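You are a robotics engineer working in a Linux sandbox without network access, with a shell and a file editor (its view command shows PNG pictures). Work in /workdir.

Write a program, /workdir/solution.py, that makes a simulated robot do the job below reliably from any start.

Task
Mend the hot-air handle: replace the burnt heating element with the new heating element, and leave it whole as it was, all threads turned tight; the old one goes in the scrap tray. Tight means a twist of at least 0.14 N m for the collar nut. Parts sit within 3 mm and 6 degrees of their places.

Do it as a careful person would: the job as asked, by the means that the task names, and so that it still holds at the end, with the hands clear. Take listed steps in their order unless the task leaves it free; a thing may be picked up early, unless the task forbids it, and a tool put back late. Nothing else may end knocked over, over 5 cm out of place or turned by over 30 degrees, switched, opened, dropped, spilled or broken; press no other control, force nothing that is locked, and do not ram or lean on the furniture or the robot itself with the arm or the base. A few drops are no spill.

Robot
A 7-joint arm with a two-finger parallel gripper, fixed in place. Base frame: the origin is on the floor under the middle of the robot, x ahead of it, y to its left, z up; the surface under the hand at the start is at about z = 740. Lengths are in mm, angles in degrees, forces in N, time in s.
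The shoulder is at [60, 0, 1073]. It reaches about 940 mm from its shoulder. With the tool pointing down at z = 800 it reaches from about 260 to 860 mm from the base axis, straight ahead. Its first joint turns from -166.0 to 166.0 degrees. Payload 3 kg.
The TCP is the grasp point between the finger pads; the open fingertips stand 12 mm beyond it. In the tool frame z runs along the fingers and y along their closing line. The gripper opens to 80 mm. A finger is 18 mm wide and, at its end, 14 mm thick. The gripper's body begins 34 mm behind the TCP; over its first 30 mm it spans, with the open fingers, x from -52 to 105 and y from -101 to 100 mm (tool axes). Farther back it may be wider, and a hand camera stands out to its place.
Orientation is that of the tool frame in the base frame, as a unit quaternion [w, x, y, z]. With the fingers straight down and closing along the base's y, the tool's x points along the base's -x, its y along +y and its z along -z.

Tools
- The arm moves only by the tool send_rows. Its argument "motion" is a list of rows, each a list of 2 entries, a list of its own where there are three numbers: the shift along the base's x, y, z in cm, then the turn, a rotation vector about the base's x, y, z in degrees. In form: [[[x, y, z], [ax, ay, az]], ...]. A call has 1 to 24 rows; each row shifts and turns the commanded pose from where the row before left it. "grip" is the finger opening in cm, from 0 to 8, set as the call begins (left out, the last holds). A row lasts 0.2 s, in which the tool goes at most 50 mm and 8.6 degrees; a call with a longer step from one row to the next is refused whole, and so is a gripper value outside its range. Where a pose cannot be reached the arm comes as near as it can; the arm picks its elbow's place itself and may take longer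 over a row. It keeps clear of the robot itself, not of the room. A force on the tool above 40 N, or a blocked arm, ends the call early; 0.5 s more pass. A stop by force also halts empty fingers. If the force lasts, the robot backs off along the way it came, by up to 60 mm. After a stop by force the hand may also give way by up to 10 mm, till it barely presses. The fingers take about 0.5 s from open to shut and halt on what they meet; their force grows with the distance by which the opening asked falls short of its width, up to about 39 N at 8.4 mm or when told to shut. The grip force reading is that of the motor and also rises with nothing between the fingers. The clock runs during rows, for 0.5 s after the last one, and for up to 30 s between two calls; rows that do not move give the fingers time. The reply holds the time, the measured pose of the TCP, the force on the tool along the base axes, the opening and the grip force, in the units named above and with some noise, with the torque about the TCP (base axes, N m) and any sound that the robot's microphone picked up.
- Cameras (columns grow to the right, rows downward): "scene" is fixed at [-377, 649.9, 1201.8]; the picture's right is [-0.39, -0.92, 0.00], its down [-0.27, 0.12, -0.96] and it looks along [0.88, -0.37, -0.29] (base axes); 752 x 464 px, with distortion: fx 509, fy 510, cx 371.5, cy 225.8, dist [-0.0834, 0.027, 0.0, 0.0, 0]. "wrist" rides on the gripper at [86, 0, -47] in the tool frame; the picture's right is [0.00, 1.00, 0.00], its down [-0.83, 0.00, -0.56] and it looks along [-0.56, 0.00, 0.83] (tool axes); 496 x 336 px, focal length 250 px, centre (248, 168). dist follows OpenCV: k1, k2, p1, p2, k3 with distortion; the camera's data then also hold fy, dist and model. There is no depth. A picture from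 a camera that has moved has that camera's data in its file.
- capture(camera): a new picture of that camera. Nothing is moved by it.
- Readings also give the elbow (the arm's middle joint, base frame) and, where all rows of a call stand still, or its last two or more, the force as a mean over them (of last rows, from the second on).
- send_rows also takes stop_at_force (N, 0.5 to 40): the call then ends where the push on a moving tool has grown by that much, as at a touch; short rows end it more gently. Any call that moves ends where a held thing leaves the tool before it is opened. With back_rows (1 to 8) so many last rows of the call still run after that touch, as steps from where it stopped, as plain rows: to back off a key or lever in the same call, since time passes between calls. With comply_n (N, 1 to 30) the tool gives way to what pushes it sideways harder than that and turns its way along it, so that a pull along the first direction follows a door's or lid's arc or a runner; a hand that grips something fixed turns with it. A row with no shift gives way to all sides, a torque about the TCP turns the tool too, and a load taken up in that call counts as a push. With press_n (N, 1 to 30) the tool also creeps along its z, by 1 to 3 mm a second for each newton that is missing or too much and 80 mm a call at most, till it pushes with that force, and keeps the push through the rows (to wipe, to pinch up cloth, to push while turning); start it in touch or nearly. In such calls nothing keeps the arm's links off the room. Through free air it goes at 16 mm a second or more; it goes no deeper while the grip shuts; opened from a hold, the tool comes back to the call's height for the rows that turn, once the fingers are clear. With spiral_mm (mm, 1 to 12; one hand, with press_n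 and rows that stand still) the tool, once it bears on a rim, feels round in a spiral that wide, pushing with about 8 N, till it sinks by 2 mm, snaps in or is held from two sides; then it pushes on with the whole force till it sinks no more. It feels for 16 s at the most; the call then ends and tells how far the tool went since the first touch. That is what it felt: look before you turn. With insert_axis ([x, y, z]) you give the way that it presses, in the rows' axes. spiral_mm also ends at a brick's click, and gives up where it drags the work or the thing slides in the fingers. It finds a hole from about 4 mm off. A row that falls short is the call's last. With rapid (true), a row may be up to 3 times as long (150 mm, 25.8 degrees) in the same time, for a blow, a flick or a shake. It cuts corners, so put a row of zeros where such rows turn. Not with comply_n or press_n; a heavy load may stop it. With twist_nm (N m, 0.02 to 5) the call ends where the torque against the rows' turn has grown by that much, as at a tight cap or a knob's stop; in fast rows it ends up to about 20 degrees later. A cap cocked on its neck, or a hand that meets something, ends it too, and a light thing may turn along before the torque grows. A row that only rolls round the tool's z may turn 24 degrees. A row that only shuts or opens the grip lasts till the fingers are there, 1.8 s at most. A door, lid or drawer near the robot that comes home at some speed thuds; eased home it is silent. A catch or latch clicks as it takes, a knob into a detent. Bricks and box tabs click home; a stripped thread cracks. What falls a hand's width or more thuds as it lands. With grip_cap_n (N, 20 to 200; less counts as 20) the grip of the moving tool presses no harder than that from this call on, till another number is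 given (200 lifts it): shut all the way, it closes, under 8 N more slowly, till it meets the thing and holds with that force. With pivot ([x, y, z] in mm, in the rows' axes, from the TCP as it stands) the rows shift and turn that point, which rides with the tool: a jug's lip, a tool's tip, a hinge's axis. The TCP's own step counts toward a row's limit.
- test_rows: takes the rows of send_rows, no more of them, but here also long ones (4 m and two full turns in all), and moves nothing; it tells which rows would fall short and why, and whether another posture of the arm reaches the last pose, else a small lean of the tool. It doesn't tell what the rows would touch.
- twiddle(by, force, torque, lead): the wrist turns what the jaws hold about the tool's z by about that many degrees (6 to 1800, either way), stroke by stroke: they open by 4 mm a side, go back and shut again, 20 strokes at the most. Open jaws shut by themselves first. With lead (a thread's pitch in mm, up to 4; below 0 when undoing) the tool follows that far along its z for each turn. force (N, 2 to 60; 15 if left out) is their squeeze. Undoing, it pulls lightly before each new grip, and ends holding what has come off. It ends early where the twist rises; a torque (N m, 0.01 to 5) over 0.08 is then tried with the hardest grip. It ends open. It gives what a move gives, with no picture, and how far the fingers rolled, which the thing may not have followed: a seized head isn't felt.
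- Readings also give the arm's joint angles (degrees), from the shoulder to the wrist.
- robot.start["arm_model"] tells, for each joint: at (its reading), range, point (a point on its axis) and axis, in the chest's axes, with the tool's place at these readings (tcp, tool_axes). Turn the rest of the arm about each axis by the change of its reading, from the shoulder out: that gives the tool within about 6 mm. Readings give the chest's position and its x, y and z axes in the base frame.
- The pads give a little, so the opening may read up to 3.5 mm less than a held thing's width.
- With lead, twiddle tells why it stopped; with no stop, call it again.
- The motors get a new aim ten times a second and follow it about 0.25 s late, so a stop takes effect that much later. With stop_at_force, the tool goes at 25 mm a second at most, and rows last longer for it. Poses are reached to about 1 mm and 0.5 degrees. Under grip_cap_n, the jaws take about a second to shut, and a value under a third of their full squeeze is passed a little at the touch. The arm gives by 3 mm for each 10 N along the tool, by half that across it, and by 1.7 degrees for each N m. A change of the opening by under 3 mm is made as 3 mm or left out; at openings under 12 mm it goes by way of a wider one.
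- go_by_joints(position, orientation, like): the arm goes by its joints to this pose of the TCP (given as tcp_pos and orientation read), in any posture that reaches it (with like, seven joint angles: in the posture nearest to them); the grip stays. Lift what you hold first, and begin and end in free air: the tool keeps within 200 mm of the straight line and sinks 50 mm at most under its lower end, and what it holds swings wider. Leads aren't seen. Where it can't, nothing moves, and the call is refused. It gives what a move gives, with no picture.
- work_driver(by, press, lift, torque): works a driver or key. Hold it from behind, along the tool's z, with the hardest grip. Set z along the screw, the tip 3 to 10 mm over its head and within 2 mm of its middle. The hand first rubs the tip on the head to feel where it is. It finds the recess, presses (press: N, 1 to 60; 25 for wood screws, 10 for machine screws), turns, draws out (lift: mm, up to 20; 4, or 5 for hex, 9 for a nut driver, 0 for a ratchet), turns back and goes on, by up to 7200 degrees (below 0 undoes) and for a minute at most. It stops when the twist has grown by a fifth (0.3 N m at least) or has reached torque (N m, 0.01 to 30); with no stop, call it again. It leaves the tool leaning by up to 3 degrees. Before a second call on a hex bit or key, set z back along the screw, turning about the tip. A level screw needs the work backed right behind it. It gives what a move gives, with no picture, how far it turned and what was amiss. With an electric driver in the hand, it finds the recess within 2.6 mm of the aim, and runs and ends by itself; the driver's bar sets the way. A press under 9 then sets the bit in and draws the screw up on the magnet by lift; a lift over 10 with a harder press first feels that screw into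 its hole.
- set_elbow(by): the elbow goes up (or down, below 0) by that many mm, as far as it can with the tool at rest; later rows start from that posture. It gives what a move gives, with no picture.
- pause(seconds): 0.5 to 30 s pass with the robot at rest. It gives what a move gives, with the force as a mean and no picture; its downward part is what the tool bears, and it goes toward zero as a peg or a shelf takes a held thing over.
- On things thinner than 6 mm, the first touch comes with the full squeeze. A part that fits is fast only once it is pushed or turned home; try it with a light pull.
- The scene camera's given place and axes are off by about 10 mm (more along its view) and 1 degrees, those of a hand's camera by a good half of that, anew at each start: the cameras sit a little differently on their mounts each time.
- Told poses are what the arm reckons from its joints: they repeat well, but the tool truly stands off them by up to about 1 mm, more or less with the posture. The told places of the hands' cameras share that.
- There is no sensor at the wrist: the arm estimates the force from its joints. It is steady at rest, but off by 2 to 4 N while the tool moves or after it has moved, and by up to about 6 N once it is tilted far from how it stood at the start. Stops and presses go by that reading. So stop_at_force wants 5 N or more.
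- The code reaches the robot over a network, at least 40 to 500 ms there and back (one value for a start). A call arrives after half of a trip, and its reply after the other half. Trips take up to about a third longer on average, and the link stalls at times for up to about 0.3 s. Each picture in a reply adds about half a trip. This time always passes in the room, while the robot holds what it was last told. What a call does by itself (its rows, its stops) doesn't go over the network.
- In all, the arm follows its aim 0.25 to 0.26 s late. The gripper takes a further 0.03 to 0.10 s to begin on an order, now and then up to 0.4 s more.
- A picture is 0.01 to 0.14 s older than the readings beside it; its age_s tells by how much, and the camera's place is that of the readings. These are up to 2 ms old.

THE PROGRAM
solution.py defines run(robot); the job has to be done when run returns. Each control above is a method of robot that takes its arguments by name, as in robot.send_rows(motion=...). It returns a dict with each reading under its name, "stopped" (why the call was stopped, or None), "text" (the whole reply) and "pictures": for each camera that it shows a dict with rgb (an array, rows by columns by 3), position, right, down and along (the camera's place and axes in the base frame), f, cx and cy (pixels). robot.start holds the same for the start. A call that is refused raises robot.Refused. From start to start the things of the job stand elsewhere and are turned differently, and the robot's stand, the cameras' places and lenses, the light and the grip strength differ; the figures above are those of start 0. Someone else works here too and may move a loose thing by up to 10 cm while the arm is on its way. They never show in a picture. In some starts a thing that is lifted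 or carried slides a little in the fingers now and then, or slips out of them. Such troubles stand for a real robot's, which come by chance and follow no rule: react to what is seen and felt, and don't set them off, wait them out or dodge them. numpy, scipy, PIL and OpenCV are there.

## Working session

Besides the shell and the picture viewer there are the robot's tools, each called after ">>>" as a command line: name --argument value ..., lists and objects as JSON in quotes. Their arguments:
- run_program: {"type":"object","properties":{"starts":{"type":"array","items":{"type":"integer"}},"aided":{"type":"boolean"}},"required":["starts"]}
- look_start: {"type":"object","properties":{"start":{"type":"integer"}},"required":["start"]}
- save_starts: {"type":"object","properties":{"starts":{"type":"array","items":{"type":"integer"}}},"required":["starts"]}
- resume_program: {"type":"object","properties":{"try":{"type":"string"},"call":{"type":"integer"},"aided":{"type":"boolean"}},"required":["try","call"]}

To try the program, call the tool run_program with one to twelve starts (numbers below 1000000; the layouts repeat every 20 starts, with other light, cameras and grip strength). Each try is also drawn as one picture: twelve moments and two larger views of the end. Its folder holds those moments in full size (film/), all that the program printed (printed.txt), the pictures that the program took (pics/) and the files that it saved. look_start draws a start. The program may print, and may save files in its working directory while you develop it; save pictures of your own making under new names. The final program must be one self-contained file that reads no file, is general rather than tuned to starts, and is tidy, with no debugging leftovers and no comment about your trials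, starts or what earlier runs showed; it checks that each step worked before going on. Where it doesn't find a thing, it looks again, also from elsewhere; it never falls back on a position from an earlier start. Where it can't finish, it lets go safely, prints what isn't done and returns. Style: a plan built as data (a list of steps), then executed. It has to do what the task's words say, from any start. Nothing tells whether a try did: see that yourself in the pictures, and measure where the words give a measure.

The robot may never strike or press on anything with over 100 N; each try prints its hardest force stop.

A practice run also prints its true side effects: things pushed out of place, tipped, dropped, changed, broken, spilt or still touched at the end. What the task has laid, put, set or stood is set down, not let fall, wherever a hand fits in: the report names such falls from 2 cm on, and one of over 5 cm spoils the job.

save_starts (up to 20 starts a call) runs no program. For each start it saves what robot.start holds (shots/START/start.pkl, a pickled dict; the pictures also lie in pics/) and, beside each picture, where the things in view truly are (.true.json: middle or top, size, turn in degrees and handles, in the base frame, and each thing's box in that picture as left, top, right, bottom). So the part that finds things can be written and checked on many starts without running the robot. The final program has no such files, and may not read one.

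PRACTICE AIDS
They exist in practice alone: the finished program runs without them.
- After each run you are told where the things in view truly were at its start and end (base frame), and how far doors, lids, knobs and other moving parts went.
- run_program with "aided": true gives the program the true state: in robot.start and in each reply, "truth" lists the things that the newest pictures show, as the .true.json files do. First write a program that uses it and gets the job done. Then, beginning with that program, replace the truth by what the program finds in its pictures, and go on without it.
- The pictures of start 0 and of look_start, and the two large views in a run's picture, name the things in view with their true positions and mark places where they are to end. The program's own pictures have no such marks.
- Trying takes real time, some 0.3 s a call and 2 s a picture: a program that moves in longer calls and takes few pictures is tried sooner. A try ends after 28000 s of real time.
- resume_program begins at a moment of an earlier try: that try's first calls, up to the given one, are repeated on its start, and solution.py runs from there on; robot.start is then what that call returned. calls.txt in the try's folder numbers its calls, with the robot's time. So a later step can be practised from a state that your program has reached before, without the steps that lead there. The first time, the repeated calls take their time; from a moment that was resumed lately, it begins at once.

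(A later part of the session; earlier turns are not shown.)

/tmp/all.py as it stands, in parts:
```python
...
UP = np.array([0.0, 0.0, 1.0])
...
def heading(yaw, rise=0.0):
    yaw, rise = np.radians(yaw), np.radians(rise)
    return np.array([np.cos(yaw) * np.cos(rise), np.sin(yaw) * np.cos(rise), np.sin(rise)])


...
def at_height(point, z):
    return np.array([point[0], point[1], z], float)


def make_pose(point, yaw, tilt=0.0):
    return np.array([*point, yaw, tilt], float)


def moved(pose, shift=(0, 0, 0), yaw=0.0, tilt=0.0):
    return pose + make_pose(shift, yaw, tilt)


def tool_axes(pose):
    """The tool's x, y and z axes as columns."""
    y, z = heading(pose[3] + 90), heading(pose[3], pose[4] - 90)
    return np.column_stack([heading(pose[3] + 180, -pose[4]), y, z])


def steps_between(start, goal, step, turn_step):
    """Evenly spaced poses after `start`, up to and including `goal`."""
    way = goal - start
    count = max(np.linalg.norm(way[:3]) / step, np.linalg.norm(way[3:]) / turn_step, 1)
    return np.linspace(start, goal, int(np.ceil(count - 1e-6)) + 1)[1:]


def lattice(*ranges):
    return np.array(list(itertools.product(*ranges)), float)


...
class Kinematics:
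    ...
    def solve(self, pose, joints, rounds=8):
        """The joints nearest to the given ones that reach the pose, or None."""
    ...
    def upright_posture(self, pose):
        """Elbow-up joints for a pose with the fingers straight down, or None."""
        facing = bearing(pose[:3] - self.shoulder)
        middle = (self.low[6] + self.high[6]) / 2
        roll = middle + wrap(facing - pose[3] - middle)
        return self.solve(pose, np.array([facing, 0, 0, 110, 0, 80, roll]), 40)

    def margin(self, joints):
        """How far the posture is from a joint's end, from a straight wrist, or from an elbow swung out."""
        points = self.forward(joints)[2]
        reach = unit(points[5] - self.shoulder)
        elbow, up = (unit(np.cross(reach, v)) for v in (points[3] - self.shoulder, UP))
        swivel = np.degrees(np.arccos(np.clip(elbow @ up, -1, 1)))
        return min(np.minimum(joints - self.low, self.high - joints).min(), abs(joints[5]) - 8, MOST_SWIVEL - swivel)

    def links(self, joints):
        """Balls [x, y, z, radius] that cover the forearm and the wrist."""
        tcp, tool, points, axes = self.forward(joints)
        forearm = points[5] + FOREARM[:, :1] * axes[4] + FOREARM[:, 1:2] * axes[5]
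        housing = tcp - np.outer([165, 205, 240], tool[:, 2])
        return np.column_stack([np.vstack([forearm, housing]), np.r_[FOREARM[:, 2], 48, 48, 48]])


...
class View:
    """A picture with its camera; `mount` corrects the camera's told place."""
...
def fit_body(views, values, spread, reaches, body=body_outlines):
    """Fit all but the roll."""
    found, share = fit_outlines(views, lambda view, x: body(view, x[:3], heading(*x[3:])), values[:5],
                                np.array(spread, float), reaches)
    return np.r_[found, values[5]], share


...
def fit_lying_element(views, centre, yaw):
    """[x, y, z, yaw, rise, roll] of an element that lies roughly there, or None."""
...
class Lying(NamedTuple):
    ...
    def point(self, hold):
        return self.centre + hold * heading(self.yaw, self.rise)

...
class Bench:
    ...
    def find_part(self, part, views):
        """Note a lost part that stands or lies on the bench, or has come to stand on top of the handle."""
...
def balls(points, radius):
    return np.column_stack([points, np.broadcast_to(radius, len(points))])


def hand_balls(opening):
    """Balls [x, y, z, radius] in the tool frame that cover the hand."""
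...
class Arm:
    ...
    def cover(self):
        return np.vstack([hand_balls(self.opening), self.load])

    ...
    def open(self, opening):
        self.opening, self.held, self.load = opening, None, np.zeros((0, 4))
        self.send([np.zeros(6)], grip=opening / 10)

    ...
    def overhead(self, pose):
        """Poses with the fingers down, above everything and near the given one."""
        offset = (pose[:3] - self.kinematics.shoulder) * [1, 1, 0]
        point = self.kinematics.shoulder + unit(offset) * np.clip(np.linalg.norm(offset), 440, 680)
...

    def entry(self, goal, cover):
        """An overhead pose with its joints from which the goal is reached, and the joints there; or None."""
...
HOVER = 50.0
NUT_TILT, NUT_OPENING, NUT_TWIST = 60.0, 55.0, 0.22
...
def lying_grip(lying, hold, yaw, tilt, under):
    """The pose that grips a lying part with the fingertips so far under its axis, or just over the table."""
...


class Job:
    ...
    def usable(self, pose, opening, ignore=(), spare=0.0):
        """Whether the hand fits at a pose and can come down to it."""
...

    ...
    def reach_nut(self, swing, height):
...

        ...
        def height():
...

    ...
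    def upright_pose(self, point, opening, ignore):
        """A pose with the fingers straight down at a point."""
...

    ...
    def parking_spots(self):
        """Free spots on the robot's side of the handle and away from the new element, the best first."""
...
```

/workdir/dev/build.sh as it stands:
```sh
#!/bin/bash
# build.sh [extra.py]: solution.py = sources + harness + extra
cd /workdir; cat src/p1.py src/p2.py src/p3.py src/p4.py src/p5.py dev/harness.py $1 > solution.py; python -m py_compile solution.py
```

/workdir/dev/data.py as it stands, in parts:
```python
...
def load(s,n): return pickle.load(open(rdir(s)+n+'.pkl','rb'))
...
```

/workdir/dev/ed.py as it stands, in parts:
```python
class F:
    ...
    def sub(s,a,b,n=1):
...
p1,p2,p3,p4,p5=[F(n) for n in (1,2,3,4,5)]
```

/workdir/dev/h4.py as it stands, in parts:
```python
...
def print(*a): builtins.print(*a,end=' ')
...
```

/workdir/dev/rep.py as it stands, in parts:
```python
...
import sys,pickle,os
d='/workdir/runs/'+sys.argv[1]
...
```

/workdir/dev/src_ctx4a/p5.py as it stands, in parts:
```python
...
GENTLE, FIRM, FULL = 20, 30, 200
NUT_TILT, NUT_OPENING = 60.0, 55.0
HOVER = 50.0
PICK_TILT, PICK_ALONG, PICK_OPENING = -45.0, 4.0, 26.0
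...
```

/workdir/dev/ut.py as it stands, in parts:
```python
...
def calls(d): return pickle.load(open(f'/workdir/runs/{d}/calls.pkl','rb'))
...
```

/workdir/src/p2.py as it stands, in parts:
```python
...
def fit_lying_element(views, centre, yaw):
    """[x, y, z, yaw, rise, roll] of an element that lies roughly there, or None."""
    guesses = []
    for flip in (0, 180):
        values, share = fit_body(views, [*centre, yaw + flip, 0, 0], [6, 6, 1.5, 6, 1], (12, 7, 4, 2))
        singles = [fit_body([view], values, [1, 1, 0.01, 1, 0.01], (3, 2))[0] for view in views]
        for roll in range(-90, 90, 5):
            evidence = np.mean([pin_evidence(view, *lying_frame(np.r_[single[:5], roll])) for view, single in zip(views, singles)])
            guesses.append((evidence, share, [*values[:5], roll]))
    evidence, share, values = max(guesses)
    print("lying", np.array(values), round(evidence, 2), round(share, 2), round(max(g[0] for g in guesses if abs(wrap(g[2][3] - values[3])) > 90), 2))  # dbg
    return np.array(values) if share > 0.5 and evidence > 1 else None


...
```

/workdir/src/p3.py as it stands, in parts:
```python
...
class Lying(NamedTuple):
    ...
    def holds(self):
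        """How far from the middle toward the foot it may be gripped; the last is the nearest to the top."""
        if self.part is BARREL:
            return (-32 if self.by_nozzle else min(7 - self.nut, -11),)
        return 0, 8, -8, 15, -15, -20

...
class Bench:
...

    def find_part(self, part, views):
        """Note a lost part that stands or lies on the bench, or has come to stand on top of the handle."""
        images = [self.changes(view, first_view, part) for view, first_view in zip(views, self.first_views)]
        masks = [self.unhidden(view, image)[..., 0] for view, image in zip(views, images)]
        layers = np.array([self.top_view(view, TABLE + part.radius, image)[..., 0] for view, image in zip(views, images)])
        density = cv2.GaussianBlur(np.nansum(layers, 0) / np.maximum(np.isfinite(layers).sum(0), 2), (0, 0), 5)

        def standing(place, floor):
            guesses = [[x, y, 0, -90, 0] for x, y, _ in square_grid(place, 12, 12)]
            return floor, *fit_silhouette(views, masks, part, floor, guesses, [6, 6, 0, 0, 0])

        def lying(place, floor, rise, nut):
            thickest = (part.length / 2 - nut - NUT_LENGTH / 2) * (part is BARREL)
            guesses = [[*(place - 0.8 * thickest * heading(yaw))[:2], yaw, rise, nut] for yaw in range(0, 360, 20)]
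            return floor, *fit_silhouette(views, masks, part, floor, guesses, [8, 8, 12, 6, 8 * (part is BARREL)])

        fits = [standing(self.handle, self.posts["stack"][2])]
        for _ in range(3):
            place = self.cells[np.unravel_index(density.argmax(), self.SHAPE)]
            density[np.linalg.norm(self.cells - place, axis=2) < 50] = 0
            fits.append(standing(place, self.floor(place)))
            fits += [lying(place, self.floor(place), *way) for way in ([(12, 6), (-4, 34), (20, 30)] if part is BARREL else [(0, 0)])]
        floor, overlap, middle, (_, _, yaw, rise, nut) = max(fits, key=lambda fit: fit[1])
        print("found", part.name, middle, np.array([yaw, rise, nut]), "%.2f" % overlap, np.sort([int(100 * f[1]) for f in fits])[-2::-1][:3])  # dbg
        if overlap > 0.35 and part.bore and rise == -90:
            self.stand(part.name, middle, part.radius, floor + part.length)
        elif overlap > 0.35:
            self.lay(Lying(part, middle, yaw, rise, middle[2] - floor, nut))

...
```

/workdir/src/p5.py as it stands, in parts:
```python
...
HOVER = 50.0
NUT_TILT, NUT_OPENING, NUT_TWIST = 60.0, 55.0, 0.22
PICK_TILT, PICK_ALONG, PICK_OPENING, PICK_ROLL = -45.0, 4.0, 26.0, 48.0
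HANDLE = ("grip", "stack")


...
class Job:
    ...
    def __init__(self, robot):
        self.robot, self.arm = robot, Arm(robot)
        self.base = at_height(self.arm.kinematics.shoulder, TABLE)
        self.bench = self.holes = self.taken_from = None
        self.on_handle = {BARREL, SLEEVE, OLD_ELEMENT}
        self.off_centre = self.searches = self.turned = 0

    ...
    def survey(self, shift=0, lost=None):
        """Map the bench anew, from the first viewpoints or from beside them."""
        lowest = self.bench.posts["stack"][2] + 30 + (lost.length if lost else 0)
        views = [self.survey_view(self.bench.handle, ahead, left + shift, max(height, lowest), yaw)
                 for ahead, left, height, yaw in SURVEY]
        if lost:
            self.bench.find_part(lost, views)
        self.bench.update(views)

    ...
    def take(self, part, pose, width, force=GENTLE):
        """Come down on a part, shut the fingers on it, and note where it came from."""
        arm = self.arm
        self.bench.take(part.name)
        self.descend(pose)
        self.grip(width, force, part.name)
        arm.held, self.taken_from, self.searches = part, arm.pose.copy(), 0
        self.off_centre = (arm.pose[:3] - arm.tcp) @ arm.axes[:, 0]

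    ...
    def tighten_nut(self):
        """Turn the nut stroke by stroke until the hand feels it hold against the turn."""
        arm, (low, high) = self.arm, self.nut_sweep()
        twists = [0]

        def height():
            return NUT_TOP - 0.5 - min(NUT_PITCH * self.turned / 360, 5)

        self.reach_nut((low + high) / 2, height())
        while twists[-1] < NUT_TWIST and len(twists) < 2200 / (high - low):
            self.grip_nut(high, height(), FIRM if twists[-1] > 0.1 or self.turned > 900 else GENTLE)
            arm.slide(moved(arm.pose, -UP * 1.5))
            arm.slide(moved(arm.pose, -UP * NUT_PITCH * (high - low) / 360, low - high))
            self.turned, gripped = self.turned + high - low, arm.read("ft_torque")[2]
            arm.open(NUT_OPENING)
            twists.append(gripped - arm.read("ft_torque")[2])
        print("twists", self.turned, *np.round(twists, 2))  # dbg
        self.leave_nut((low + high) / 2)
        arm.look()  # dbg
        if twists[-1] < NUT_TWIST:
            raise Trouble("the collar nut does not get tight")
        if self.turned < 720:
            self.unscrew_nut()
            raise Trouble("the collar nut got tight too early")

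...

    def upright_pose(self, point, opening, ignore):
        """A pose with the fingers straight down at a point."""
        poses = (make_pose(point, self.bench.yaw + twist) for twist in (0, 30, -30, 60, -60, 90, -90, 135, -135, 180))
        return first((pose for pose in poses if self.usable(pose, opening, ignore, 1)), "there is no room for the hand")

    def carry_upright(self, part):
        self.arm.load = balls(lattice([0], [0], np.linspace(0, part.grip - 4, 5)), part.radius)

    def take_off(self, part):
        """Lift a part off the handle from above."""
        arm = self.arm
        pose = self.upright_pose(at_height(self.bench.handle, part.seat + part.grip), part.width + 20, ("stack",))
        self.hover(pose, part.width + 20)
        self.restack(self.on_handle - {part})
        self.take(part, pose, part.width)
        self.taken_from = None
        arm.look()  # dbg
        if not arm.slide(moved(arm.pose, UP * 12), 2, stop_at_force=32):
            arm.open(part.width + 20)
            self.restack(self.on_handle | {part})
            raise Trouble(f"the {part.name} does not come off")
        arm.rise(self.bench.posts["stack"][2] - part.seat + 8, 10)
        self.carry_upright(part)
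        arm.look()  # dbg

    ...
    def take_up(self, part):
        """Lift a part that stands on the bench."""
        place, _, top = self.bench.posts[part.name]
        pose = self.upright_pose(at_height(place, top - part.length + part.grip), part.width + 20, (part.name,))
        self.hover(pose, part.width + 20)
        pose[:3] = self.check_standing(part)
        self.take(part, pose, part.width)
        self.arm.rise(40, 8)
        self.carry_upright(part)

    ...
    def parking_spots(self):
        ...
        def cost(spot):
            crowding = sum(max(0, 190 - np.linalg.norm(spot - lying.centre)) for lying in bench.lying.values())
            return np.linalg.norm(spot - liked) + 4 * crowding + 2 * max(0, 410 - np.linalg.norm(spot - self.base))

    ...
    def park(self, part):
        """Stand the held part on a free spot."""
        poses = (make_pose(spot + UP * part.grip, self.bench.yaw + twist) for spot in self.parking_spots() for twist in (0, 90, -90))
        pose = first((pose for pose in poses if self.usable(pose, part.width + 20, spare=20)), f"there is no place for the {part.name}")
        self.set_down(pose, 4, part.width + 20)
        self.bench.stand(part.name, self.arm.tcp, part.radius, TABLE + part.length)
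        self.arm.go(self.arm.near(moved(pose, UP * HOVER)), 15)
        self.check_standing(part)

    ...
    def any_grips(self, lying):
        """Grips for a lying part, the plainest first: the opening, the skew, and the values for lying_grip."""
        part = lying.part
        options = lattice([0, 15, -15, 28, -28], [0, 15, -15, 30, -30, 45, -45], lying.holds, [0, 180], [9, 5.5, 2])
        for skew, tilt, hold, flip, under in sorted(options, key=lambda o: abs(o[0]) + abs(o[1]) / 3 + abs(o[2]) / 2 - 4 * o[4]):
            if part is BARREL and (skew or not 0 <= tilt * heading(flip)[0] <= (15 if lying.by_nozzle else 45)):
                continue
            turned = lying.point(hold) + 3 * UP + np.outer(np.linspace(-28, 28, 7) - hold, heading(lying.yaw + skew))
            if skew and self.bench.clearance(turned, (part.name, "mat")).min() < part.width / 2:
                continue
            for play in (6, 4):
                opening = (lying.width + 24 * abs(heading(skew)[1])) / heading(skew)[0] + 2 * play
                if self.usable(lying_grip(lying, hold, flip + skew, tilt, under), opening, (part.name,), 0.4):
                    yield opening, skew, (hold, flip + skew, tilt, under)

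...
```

View /workdir/dev/m0.png

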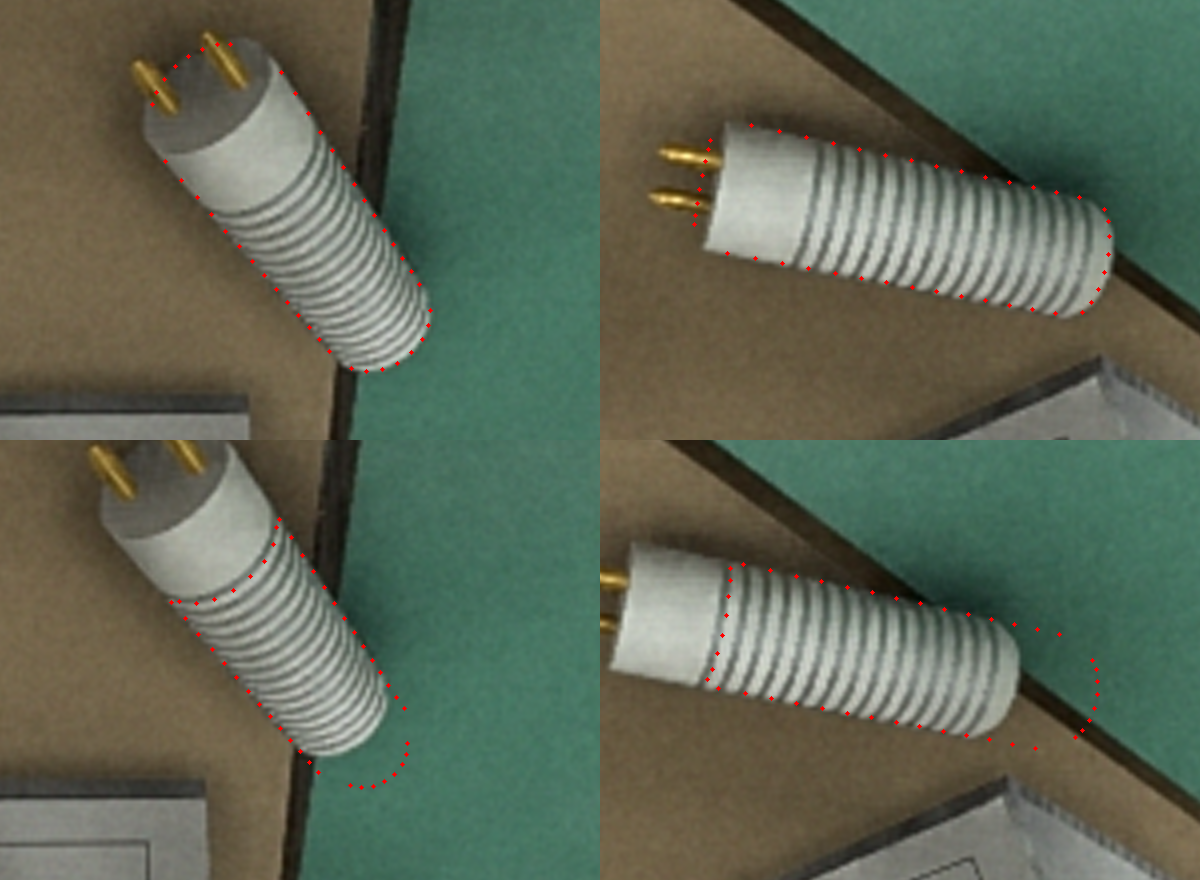

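```bash
cd /workdir; cat > dev/i3.py <<'EOF'
b=job.bench; arm=job.arm
lying=b.lying['new element']; part=lying.part; print(lying[1:], b.yaw)
res=[]
for skew,tilt,hold,flip,under in lattice([0,15,-15,28,-28,40,-40],[0,15,-15,30,-30,45,-45],[0,8,15,20],[0,180],[9,5.5,2]):
    opening = (lying.width + 24 * abs(heading(skew)[1])) / heading(skew)[0] + 2 * 4
    pose=lying_grip(lying,hold,flip+skew,tilt,under); cover=hand_balls(opening)
    placed = pose[:3] + cover[:, :3] @ tool_axes(pose).T
    g={n:round(float((d(placed)-cover[:,3]).min()),1) for n,d in b.obstacles.items() if n!=part.name}
    n=min(g,key=g.get)
    if g[n]>-3: res.append((g[n],n,skew,tilt,hold,flip,under,job.usable(pose,opening,(part.name,),-5)))
for r in sorted(res)[::-1][:60:2]: print(r[0],r[1],*map(int,r[2:]))
EOF
python dev/rep.py 029_start13 268 dev/i3.py 2>&1 | tail -32 | cut -c1-250
```

```text
Trouble: there is no room to grip the new element.
(array([443.25, 767.36, 748.15]), np.float64(283.09624003039306), 0.0, 7.5, 0.0) 45.057723564021714
17.8 plate -40 15 8 180 2 0
16.5 plate -40 15 15 180 2 1
15.2 card -40 15 0 180 2 0
14.2 card -40 -30 0 0 5 0
13.9 tray -40 -30 8 0 9 0
13.5 plate -40 15 15 180 5 0
12.9 card -40 -30 0 0 9 0
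12.7 card -40 15 0 180 5 0
12.3 card -40 0 20 180 2 0
11.7 card -40 15 0 180 9 0
10.9 card -28 -30 0 0 5 0
10.0 card -40 0 15 180 2 0
9.6 card -28 -30 0 0 9 0
8.6 plate -28 30 0 180 9 0
8.4 tray -40 -30 15 0 9 0
8.3 card -40 0 15 180 5 0
7.6 card -40 0 15 180 9 0
7.0 tray -28 -45 0 0 5 0
6.8 card -40 0 8 180 2 0
5.5 tray -28 -30 8 0 2 0
5.1 tray -28 -30 8 0 5 0
5.0 card -40 0 8 180 5 0
4.5 tray -28 30 8 180 9 0
4.5 tray -40 -30 20 0 9 0
4.3 card -40 0 8 180 9 0
3.3 tray -40 -45 0 0 2 0
2.9 tray -28 -45 8 0 9 0
2.8 tray -28 -45 8 0 5 0
2.3 tray -28 -30 15 0 2 0
2.0 tray -28 15 15 180 9 0
```

```bash
cd /workdir; cat > dev/i3.py <<'EOF'
b=job.bench; arm=job.arm; K=arm.kinematics
lying=b.lying['new element']; part=lying.part; print(b.handle)
for skew,tilt,hold,flip,under in [(-28,30,0,180,9),(-28,30,8,180,9),(-28,15,15,180,9),(-28,15,8,180,9),(-40,15,8,180,2),(-40,30,8,180,9),(-15,30,15,180,9),(-28,-30,0,0,5.5),(-28,20,8,180,9),(-28,45,8,180,9)]:
    opening = (lying.width + 24 * abs(heading(skew)[1])) / heading(skew)[0] + 2 * 4
    pose=lying_grip(lying,hold,flip+skew,tilt,under); cover=hand_balls(opening)
    top=arm.overhead(pose)[0]; j=K.upright_posture(top)
    for p in steps_between(top,pose,20,7):
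        j=K.solve(p,j)
        if j is None: break
    if j is None: print('noik'); continue
    placed=np.vstack([balls(pose[:3] + cover[:, :3] @ tool_axes(pose).T,cover[:,3]),K.links(j)])
    g={n:(round(float((d(placed[:,:3])-placed[:,3]).min()),1),int((d(placed[:,:3])-placed[:,3]).argmin()-len(cover))) for n,d in b.obstacles.items() if n!=part.name}
    print(skew,tilt,hold,flip,under,np.int32(j),round(K.margin(j),1),{n:v for n,v in g.items() if v[0]<12}, arm.entry(moved(pose,UP*HOVER),cover) is not None)
EOF
python dev/rep.py 029_start13 268 dev/i3.py 2>&1 | tail -11 | cut -c1-250
```

```text
[361.66 603.12 740.  ]
-28 30 0 180 9 [ 59  75   5  54   5  21 -19] 13.4 {'plate': (8.6, -15), 'grip': (-26.3, 0), 'card': (9.6, -208), 'tray': (8.7, -17), 'tray floor': (10.8, -19), 'stack': (-20.2, 0)} True
-28 30 8 180 9 [ 59  73   6  58   5  19 -20] 11.7 {'plate': (4.6, -15), 'grip': (-26.1, 0), 'tray': (4.5, -17), 'tray floor': (6.6, -19), 'stack': (-19.3, 0)} True
noik
noik
noik
-40 30 8 180 9 [63 72  0 59  0 18  0] 10.0 {'plate': (-1.2, -15), 'grip': (-31.1, 1), 'stack': (-21.5, 1)} True
-15 30 15 180 9 [ 55  73  11  57  11  23 -41] 15.8 {'grip': (-17.1, 0), 'card': (0.7, -208), 'tray': (-4.2, -31), 'tray floor': (-14.1, -19), 'stack': (-8.0, 0)} True
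-28 -30 0 0 5.5 [  59   74    5   55    5   21 -199] 9.3 {'grip': (-24.9, 0), 'card': (10.9, -158), 'stack': (-18.8, 0)} True
-28 20 8 180 9 [ 61  79   2  42   3  39 -15] 14.2 {'grip': (0.8, 1), 'card': (5.6, -208), 'tray': (5.3, -18), 'tray floor': (10.0, -19), 'stack': (9.0, 1)} True
-28 45 8 180 9 [ 51  74  18  66   6  -2 -31] -5.4 {'plate': (-5.3, -14), 'stand': (6.2, -4), 'grip': (-37.2, 1), 'tray': (3.4, -88), 'tray floor': (5.4, -17), 'stack': (-28.2, 1), 'cup': (11.7, -58)} False
```

```bash
cd /workdir; grep -h "## twists" runs/02[5-9]*/log.txt | awk '{n=NF; printf "%s | ", $3; for(i=n-4;i<=n;i++) printf "%s ", $i; print ""}' | column -c 200; grep -h "## twists" runs/02[5-9]*/log.txt | python -c "
import sys,numpy as np
a=np.concatenate([np.array(l.split()[4:-2],float) for l in sys.stdin]); print(len(a),a.mean(),a.std(),np.sort(a)[-8:],np.sort(a)[:5])"; grep "tighten" runs/029_start13/log.txt | tail -22 | cut -c1-170
```

```text
150 -0.011933333333333334 0.055662035735519255 [0.07 0.08 0.09 0.1  0.13 0.17 0.19 0.19] [-0.14 -0.13 -0.13 -0.12 -0.12]
502 t797.0 slide<go<grip_nut<tighten_nut<carry_out {} p[361.1, 603.0, 860.9] F[2.6, 2.2, 0.8] Tz0.29 w55.4 q[  26   63   36   70   20   82 -122]  
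503 t798.0 trim<grip_nut<tighten_nut<carry_out {} p[362.2, 603.3, 860.0] F[1.5, 1.1, 0.8] Tz0.09 w55.4 q[  26   63   36   70   20   82 -122]  
504 t798.9 close<grip<grip_nut<tighten_nut<carry_out {'grip': 0, 'grip_cap_n': 30} p[362.1, 602.5, 860.2] F[0.3, -1.6, 1.8] Tz0.16 w36.3 q[  26   63   36   70   20   82 -
505 t799.9 slide<tighten_nut<carry_out {} p[362.1, 602.5, 860.2] F[1.6, -2.8, 3.9] Tz0.15 w36.3 q[  26   63   36   70   20   82 -122]  
506 t802.5 slide<tighten_nut<carry_out {} p[362.1, 602.7, 860.0] F[2.6, 1.4, 6.4] Tz0.08 w36.3 q[   8   53   57  111   71   11 -136]  
507 t803.9 open<tighten_nut<carry_out {'grip': 5.5} p[361.9, 602.5, 859.9] F[0.7, 2.1, 2.2] Tz0.14 w55.2 q[   8   53   57  111   71   11 -136]  
508 t806.4 slide<go<grip_nut<tighten_nut<carry_out {} p[360.8, 602.7, 860.5] F[2.0, 2.0, 1.6] Tz0.11 w55.2 q[  26   63   37   70   19   81 -121]  
509 t807.4 trim<grip_nut<tighten_nut<carry_out {} p[361.8, 603.1, 860.3] F[2.0, 0.6, 1.4] Tz0.01 w55.2 q[  26   64   37   70   19   82 -122]  
510 t808.9 close<grip<grip_nut<tighten_nut<carry_out {'grip': 0, 'grip_cap_n': 30} p[361.7, 602.9, 860.5] F[1.9, -2.0, 0.8] Tz-0.08 w36.1 q[  26   64   37   69   19   82 
511 t809.8 slide<tighten_nut<carry_out {} p[361.7, 602.9, 860.5] F[0.3, -2.9, 5.1] Tz-0.01 w36.1 q[  26   64   37   70   19   82 -122]  
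512 t812.4 slide<tighten_nut<carry_out {} p[361.9, 603.2, 860.3] F[4.0, 4.8, 7.6] Tz0.01 w36.1 q[   7   55   59  111   70   10 -137]  
513 t814.2 open<tighten_nut<carry_out {'grip': 5.5} p[361.8, 603.2, 860.2] F[1.2, 2.0, 1.1] Tz0.1 w55.2 q[   7   55   59  111   70   10 -136]  
514 t816.7 slide<go<grip_nut<tighten_nut<carry_out {} p[361.2, 603.4, 859.6] F[2.1, 1.2, 1.4] Tz-0.06 w55.2 q[  25   64   38   70   18   81 -121]  
515 t817.8 trim<grip_nut<tighten_nut<carry_out {} p[362.0, 602.6, 860.7] F[3.3, 0.2, 1.6] Tz0.01 w55.2 q[  25   64   38   70   18   82 -121]  
516 t819.2 close<grip<grip_nut<tighten_nut<carry_out {'grip': 0, 'grip_cap_n': 30} p[362.1, 602.7, 860.8] F[3.4, 0.8, 1.2] Tz-0.01 w36.3 q[  25   64   38   70   18   82 -
517 t820.2 slide<tighten_nut<carry_out {} p[362.1, 602.7, 860.8] F[2.7, -3.8, 6.3] Tz-0.01 w36.3 q[  26   64   38   69   18   82 -121]  
518 t822.8 slide<tighten_nut<carry_out {} p[361.8, 603.4, 860.5] F[3.3, 3.5, 8.6] Tz0.39 w36.3 q[   6   55   59  111   67   11 -134]  
519 t824.1 open<tighten_nut<carry_out {'grip': 5.5} p[361.8, 603.4, 860.5] F[0.9, 1.3, 3.3] Tz0.06 w55.2 q[   7   55   59  111   67   11 -134]  
520 t825.9 slide<go<leave_nut<tighten_nut<carry_out {} p[360.9, 602.9, 858.6] F[1.9, 2.6, 1.8] Tz0.35 w55.2 q[  15   52   43   99   38   46 -121]  
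521 t827.8 slide<go<leave_nut<tighten_nut<carry_out {} p[406.6, 562.8, 915.1] F[1.4, 0.7, 1.5] Tz0.01 w55.2 q[   8   46   44  100   37   54 -119]  
522 t828.9 look<tighten_nut<carry_out {'seconds': 0.5} p[406.6, 562.9, 914.9] F[1.7, 0.6, 1.4] Tz0.01 w55.2 q[   8   46   44  100   37   54 -119]  
523 PIC look<tighten_nut<carry_out [('steel barrel', [362.0, 603.0, 896.0], -45.0, 0), ('new heating ', [362.0, 602.0, 882.0], 135.0, 0), ('collar nut', [362.0, 602.0, 85bash: column: command not found
```

```bash
cd /workdir; grep -H "## twists" runs/02[0-9]*/log.txt | awk '{n=NF; printf "%s %s | ", substr($1,6,11), $3; for(i=n-3;i<=n;i++) printf "%s ", $i; print ""}' | paste - - | cut -c1-160; grep -il "crack" runs/*/log.txt runs/*/printed.txt 2>/dev/null | head
```

```text
027_start0/ 1100 | -0.02 -0.04 0.01 0.41 	027_start1/ 1100 | 0.04 -0.01 0.05 0.63 
027_start2/ 1200 | -0.03 -0.07 0.21 0.58 	028_start7/ 1200 | -0.03 -0.05 0.15 0.56 
028_start8/ 1200 | 0.0 0.02 0.08 0.36 	028_start9/ 1300 | 0.05 0.19 -0.12 0.5 
029_start12 1100 | -0.05 -0.01 0.01 0.24 	029_start13 1080 | 0.17 -0.06 -0.09 0.33 
029_start14 1100 | -0.04 0.03 0.03 0.45 	029_start15 1100 | -0.03 -0.04 0.0 0.4 
029_start16 1100 | -0.02 0.01 -0.03 0.31 	029_start17 1080 | 0.02 0.03 0.1 0.25 
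029_start18 1200 | -0.02 0.01 0.19 0.55 	029_start19 1200 | -0.14 0.19 0.11 0.27 
```

```bash
cd /workdir; cp -r src dev/src_ctx6a; cat dev/ed.py; grep -h "## found" runs/02[7-9]*/log.txt | cut -c1-100
```

```text
class F:
    def __init__(s,n): s.p=f'/workdir/src/p{n}.py'; s.s=open(s.p).read()
    def sub(s,a,b,n=1):
        assert s.s.count(a)==n,(s.s.count(a),a); s.s=s.s.replace(a,b); s.save()
    def between(s,a,b,new):
        i=s.s.index(a); j=s.s.index(b,i) if b else len(s.s); s.s=s.s[:i]+new+s.s[j:]; s.save()
    def save(s): open(s.p,'w').write(s.s)
p1,p2,p3,p4,p5=[F(n) for n in (1,2,3,4,5)]
## found old element standing 0.27 [142.1 254.1 740. ] lying 0.48 [456.1 406.8 740. ] 37.5 (0, 8, -8
## found old element standing 0.19 [353.2 455.  740. ] lying 0.6 [368.8 464.9 740. ] 52.5 (0, 8, -8,
## found old element standing 0.22 [367.6 537.6 740. ] lying 0.53 [381.7 549.  740. ] 37.5 (0, 8, -8
## found barrel standing 0.1 [358.7 252.9 740. ] lying 0.11 [528.1 490.7 740. ] 140.0 (-8,)
## found barrel standing 0.24 [454.3 694.3 740. ] lying 0.22 [438.9 593.9 740. ] 280.0 (np.float64(-
## found barrel standing 0.35 [204.6 211.7 740. ] lying 0.35 [223.  190.5 740. ] 140.0 (-8,)
## found barrel [258.1 558.4 758.2] [184.7  -4.6] 0.81 [80 78 77]
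## found barrel [234.6 418.5 755.9] [21.5 14.7] 0.84 [78 78 56]
## found barrel [241.4 429.5 757.6] [27.1  7.4] 0.84 [77 77 55]
## found barrel [246.7 438.8 758.3] [36.1  6.8] 0.83 [69 60 47]
## found barrel [244.5 437.9 757.2] [35.8 13.7] 0.87 [73 65 51]
## found barrel [253.6 443.8 757.1] [38.2 13.3] 0.86 [72 67 53]
## found barrel [256.5 445.5 757.1] [37.3 17.6] 0.82 [80 68 54]
## found sleeve [670.8 -29.  751.5] [89.4  5.5] 0.06 [6 5 4]
## found sleeve [269.3  85.8 756.5] [184.3  16.9] 0.22 [15 13 12]
## found sleeve [ 285.3 -107.8  751. ] [116.9  -4.3] 0.47 [38 34 25]
## found sleeve [672.3 -46.5 751.2] [95.2  4.8] 0.13 [12  7  5]
## found sleeve [266.2  82.2 752.2] [196.1   7. ] 0.19 [17 14 12]
## found sleeve [ 790.3 -192.1  752.1] [-5.3  6.6] 0.39 [36 34 25]
## found new element [596.5 321.7 747.7] [91.2 -0.4] 0.84 [48 10  8]
## found sleeve [730.5 125.7 753.3] [145.8  -0.6] 0.26 [11  8  7]
## found barrel [562.5 148.2 778. ] [  0. -90.] 0.79 [58 58 56]
## found barrel [460.4 293.3 757.5] [281.7  11.6] 0.69 [62 57 48]
## found barrel [387.3 417.8 758.6] [144.7   2.5] 0.74 [71 63 46]
## found barrel [215.  496.2 755.8] [38.7  9.8] 0.86 [79 79 71]
## found barrel [157.7 552.7 758.5] [17.7 17.4] 0.85 [85 78 57]
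## found new element [245.8 481.2 749. ] [135.9   3.5] 0.91 [39 31 25]
## found new element [242.2 415.5 749.3] [155.6   4.3] 0.91 [35 16 12]
## found sleeve [198.1 635.2 749.6] [82.9 -1.3  0. ] 0.78 [36 14  8]
## found new element [239.5 642.4 750.1] [69.4 -6.3  0. ] 0.07 [6 5 5]
## found new element [318.9 216.1 747.7] [11.8  0.6  0. ] 0.45 [41 35 28]
```

```bash
cd /workdir/dev; cat > /tmp/e.py <<'EOF'
from ed import *
p5.sub('''    def upright_pose(self, point, opening, ignore):
        """A pose with the fingers straight down at a point."""
        poses = (make_pose(point, self.bench.yaw + twist) for twist in (0, 30, -30, 60, -60, 90, -90, 135, -135, 180))
''','''    def upright_pose(self, point, opening, ignore, tilts=(0,)):
        """A pose with the fingers down at a point."""
        poses = (make_pose(point, self.bench.yaw + twist, tilt) for tilt in tilts for twist in TWISTS)
''')
p5.sub('''HANDLE = ("grip", "stack")
''','''TWISTS = (0, 30, -30, 60, -60, 90, -90, 135, -135, 180)
HANDLE = ("grip", "stack")
''')
p5.sub("balls(lattice([0], [0], np.linspace(0, part.grip - 4, 5)), part.radius)","balls(np.outer(np.linspace(0, part.grip - 4, 5), -UP @ self.arm.axes), part.radius)")
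p5.sub('''        pose = self.upright_pose(at_height(place, top - part.length + part.grip), part.width + 20, (part.name,))
''','''        point = at_height(place, top - part.length + part.grip)
        pose = self.upright_pose(point, part.width + 20, (part.name,), (0, -15, 15))
''')
p5.sub("arm.held, self.taken_from, self.searches = part, arm.pose.copy(), 0","arm.held, self.taken_from, self.lean, self.searches = part, arm.pose.copy(), pose[4], 0")
p5.sub("self.off_centre = self.searches = self.turned = 0","self.off_centre = self.lean = self.searches = self.turned = 0")
p5.sub("2 * max(0, 410 - np.linalg.norm(spot - self.base))","4 * max(0, 480 - np.linalg.norm(spot - self.base))")
p5.sub('''        poses = (make_pose(spot + UP * part.grip, self.bench.yaw + twist) for spot in self.parking_spots() for twist in (0, 90, -90))
''','''        poses = (make_pose(spot + UP * part.grip, self.bench.yaw + twist, self.lean)
                 for spot in self.parking_spots() for twist in (0, 90, -90))
''')
p5.sub('''part.seat + part.grip), part.width + 20, ("stack",))
        seated = moved(''','''part.seat + part.grip), part.width + 20, ("stack",), [self.lean])
        seated = moved(''')
p5.sub("lattice([0, 15, -15, 28, -28], [0, 15, -15, 30, -30, 45, -45], lying.holds, [0, 180], [9, 5.5, 2])",
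       "lattice([0, 15, -15, 28, -28, 38, -38], np.arange(-45, 46, 7.5), lying.holds, [0, 180], [9, 5.5, 2])")
p3.sub("return 0, 8, -8, 15, -15, -20","return 0, 8, -8, 15, -15, 20, -20")
p3.sub("def find_part(self, part, views):","def find_part(self, part, views, least):")
p3.sub("overlap > 0.35","overlap > least",2)
p5.sub("self.bench.find_part(lost, views)","self.bench.find_part(lost, views, 0.55 if shift else 0.35)")
p2.sub('''    for flip in (0, 180):
        values, share = fit_body(views, [*centre, yaw + flip, 0, 0], [6, 6, 1.5, 6, 1], (12, 7, 4, 2))
''','''    for flip, along in itertools.product((0, 180), (0, 7, -7)):
        values = [*centre + along * heading(yaw), yaw + flip, 0, 0]
        values, share = fit_body(views, values, [6, 6, 1.5, 6, 1], (12, 7, 4, 2))
''')
p5.sub("NUT_TILT, NUT_OPENING, NUT_TWIST = 60.0, 55.0, 0.22","NUT_TILT, NUT_OPENING = 60.0, 55.0\nSURE_TWIST, LIKELY_TWIST = 0.34, 0.18  # N m; the lower one has to be felt in two strokes running")
p5.sub('''        self.reach_nut((low + high) / 2, height())
        while twists[-1] < NUT_TWIST and len(twists) < 2200 / (high - low):''','''        def tight():
            return twists[-1] > SURE_TWIST or min(twists[-2:]) > LIKELY_TWIST

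        self.reach_nut((low + high) / 2, height())
        while not tight() and len(twists) < 2200 / (high - low):''')
p5.sub("        if twists[-1] < NUT_TWIST:","        if not tight():")
EOF
python /tmp/e.py 2>&1 || PYTHONPATH=. python /tmp/e.py; cd ..; cat > dev/i4.py <<'EOF'
import time
c=pickle.load(open(d+'/calls.pkl','rb'))
views=[View(c[n][2]['pictures']['wrist'],job.arm.mount) for n in [210,213]]
l=job.bench.lying['new element']; t=time.time(); print(fit_lying_element(views,l.centre,l.yaw), time.time()-t)
EOF
git -C /workdir status >/dev/null 2>&1; diff <(cat dev/src_ctx6a/*) <(cat src/*) | grep -c '^[<>]'
```

```text
Traceback (most recent call last):
  File "/tmp/e.py", line 1, in <module>
    from ed import *
ModuleNotFoundError: No module named 'ed'
50
```

```bash
cd /workdir; bash dev/build.sh; python dev/rep.py 029_start19 60 dev/i4.py 2>&1 | tail -3 | cut -c1-200; cat dev/lg.sh
```

```text
lying [329.48 744.69 747.76 252.48  -0.06   0.  ] 6.28 0.89 0.54
[329.48 744.69 747.76 252.48  -0.06   0.  ] 1.2333307266235352
#!/bin/bash
# lg.sh PREFIX [pattern]: the troubles of some tries
for d in /workdir/runs/$1*; do echo "== $(basename $d)"; grep -E "^## (${2:-Trouble|DROP|found|Stopped|miss|twists})" $d/log.txt | sed -E 's/^## //; s/(twists [0-9]+) .* (\S+ \S+)$/\1 \2/; s/Not done: (.{30}).*/\1/; s/^miss.*/miss/' | uniq -c | sed -E 's/^ +1 //; s/^ +//' | cut -c1-130; done
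```

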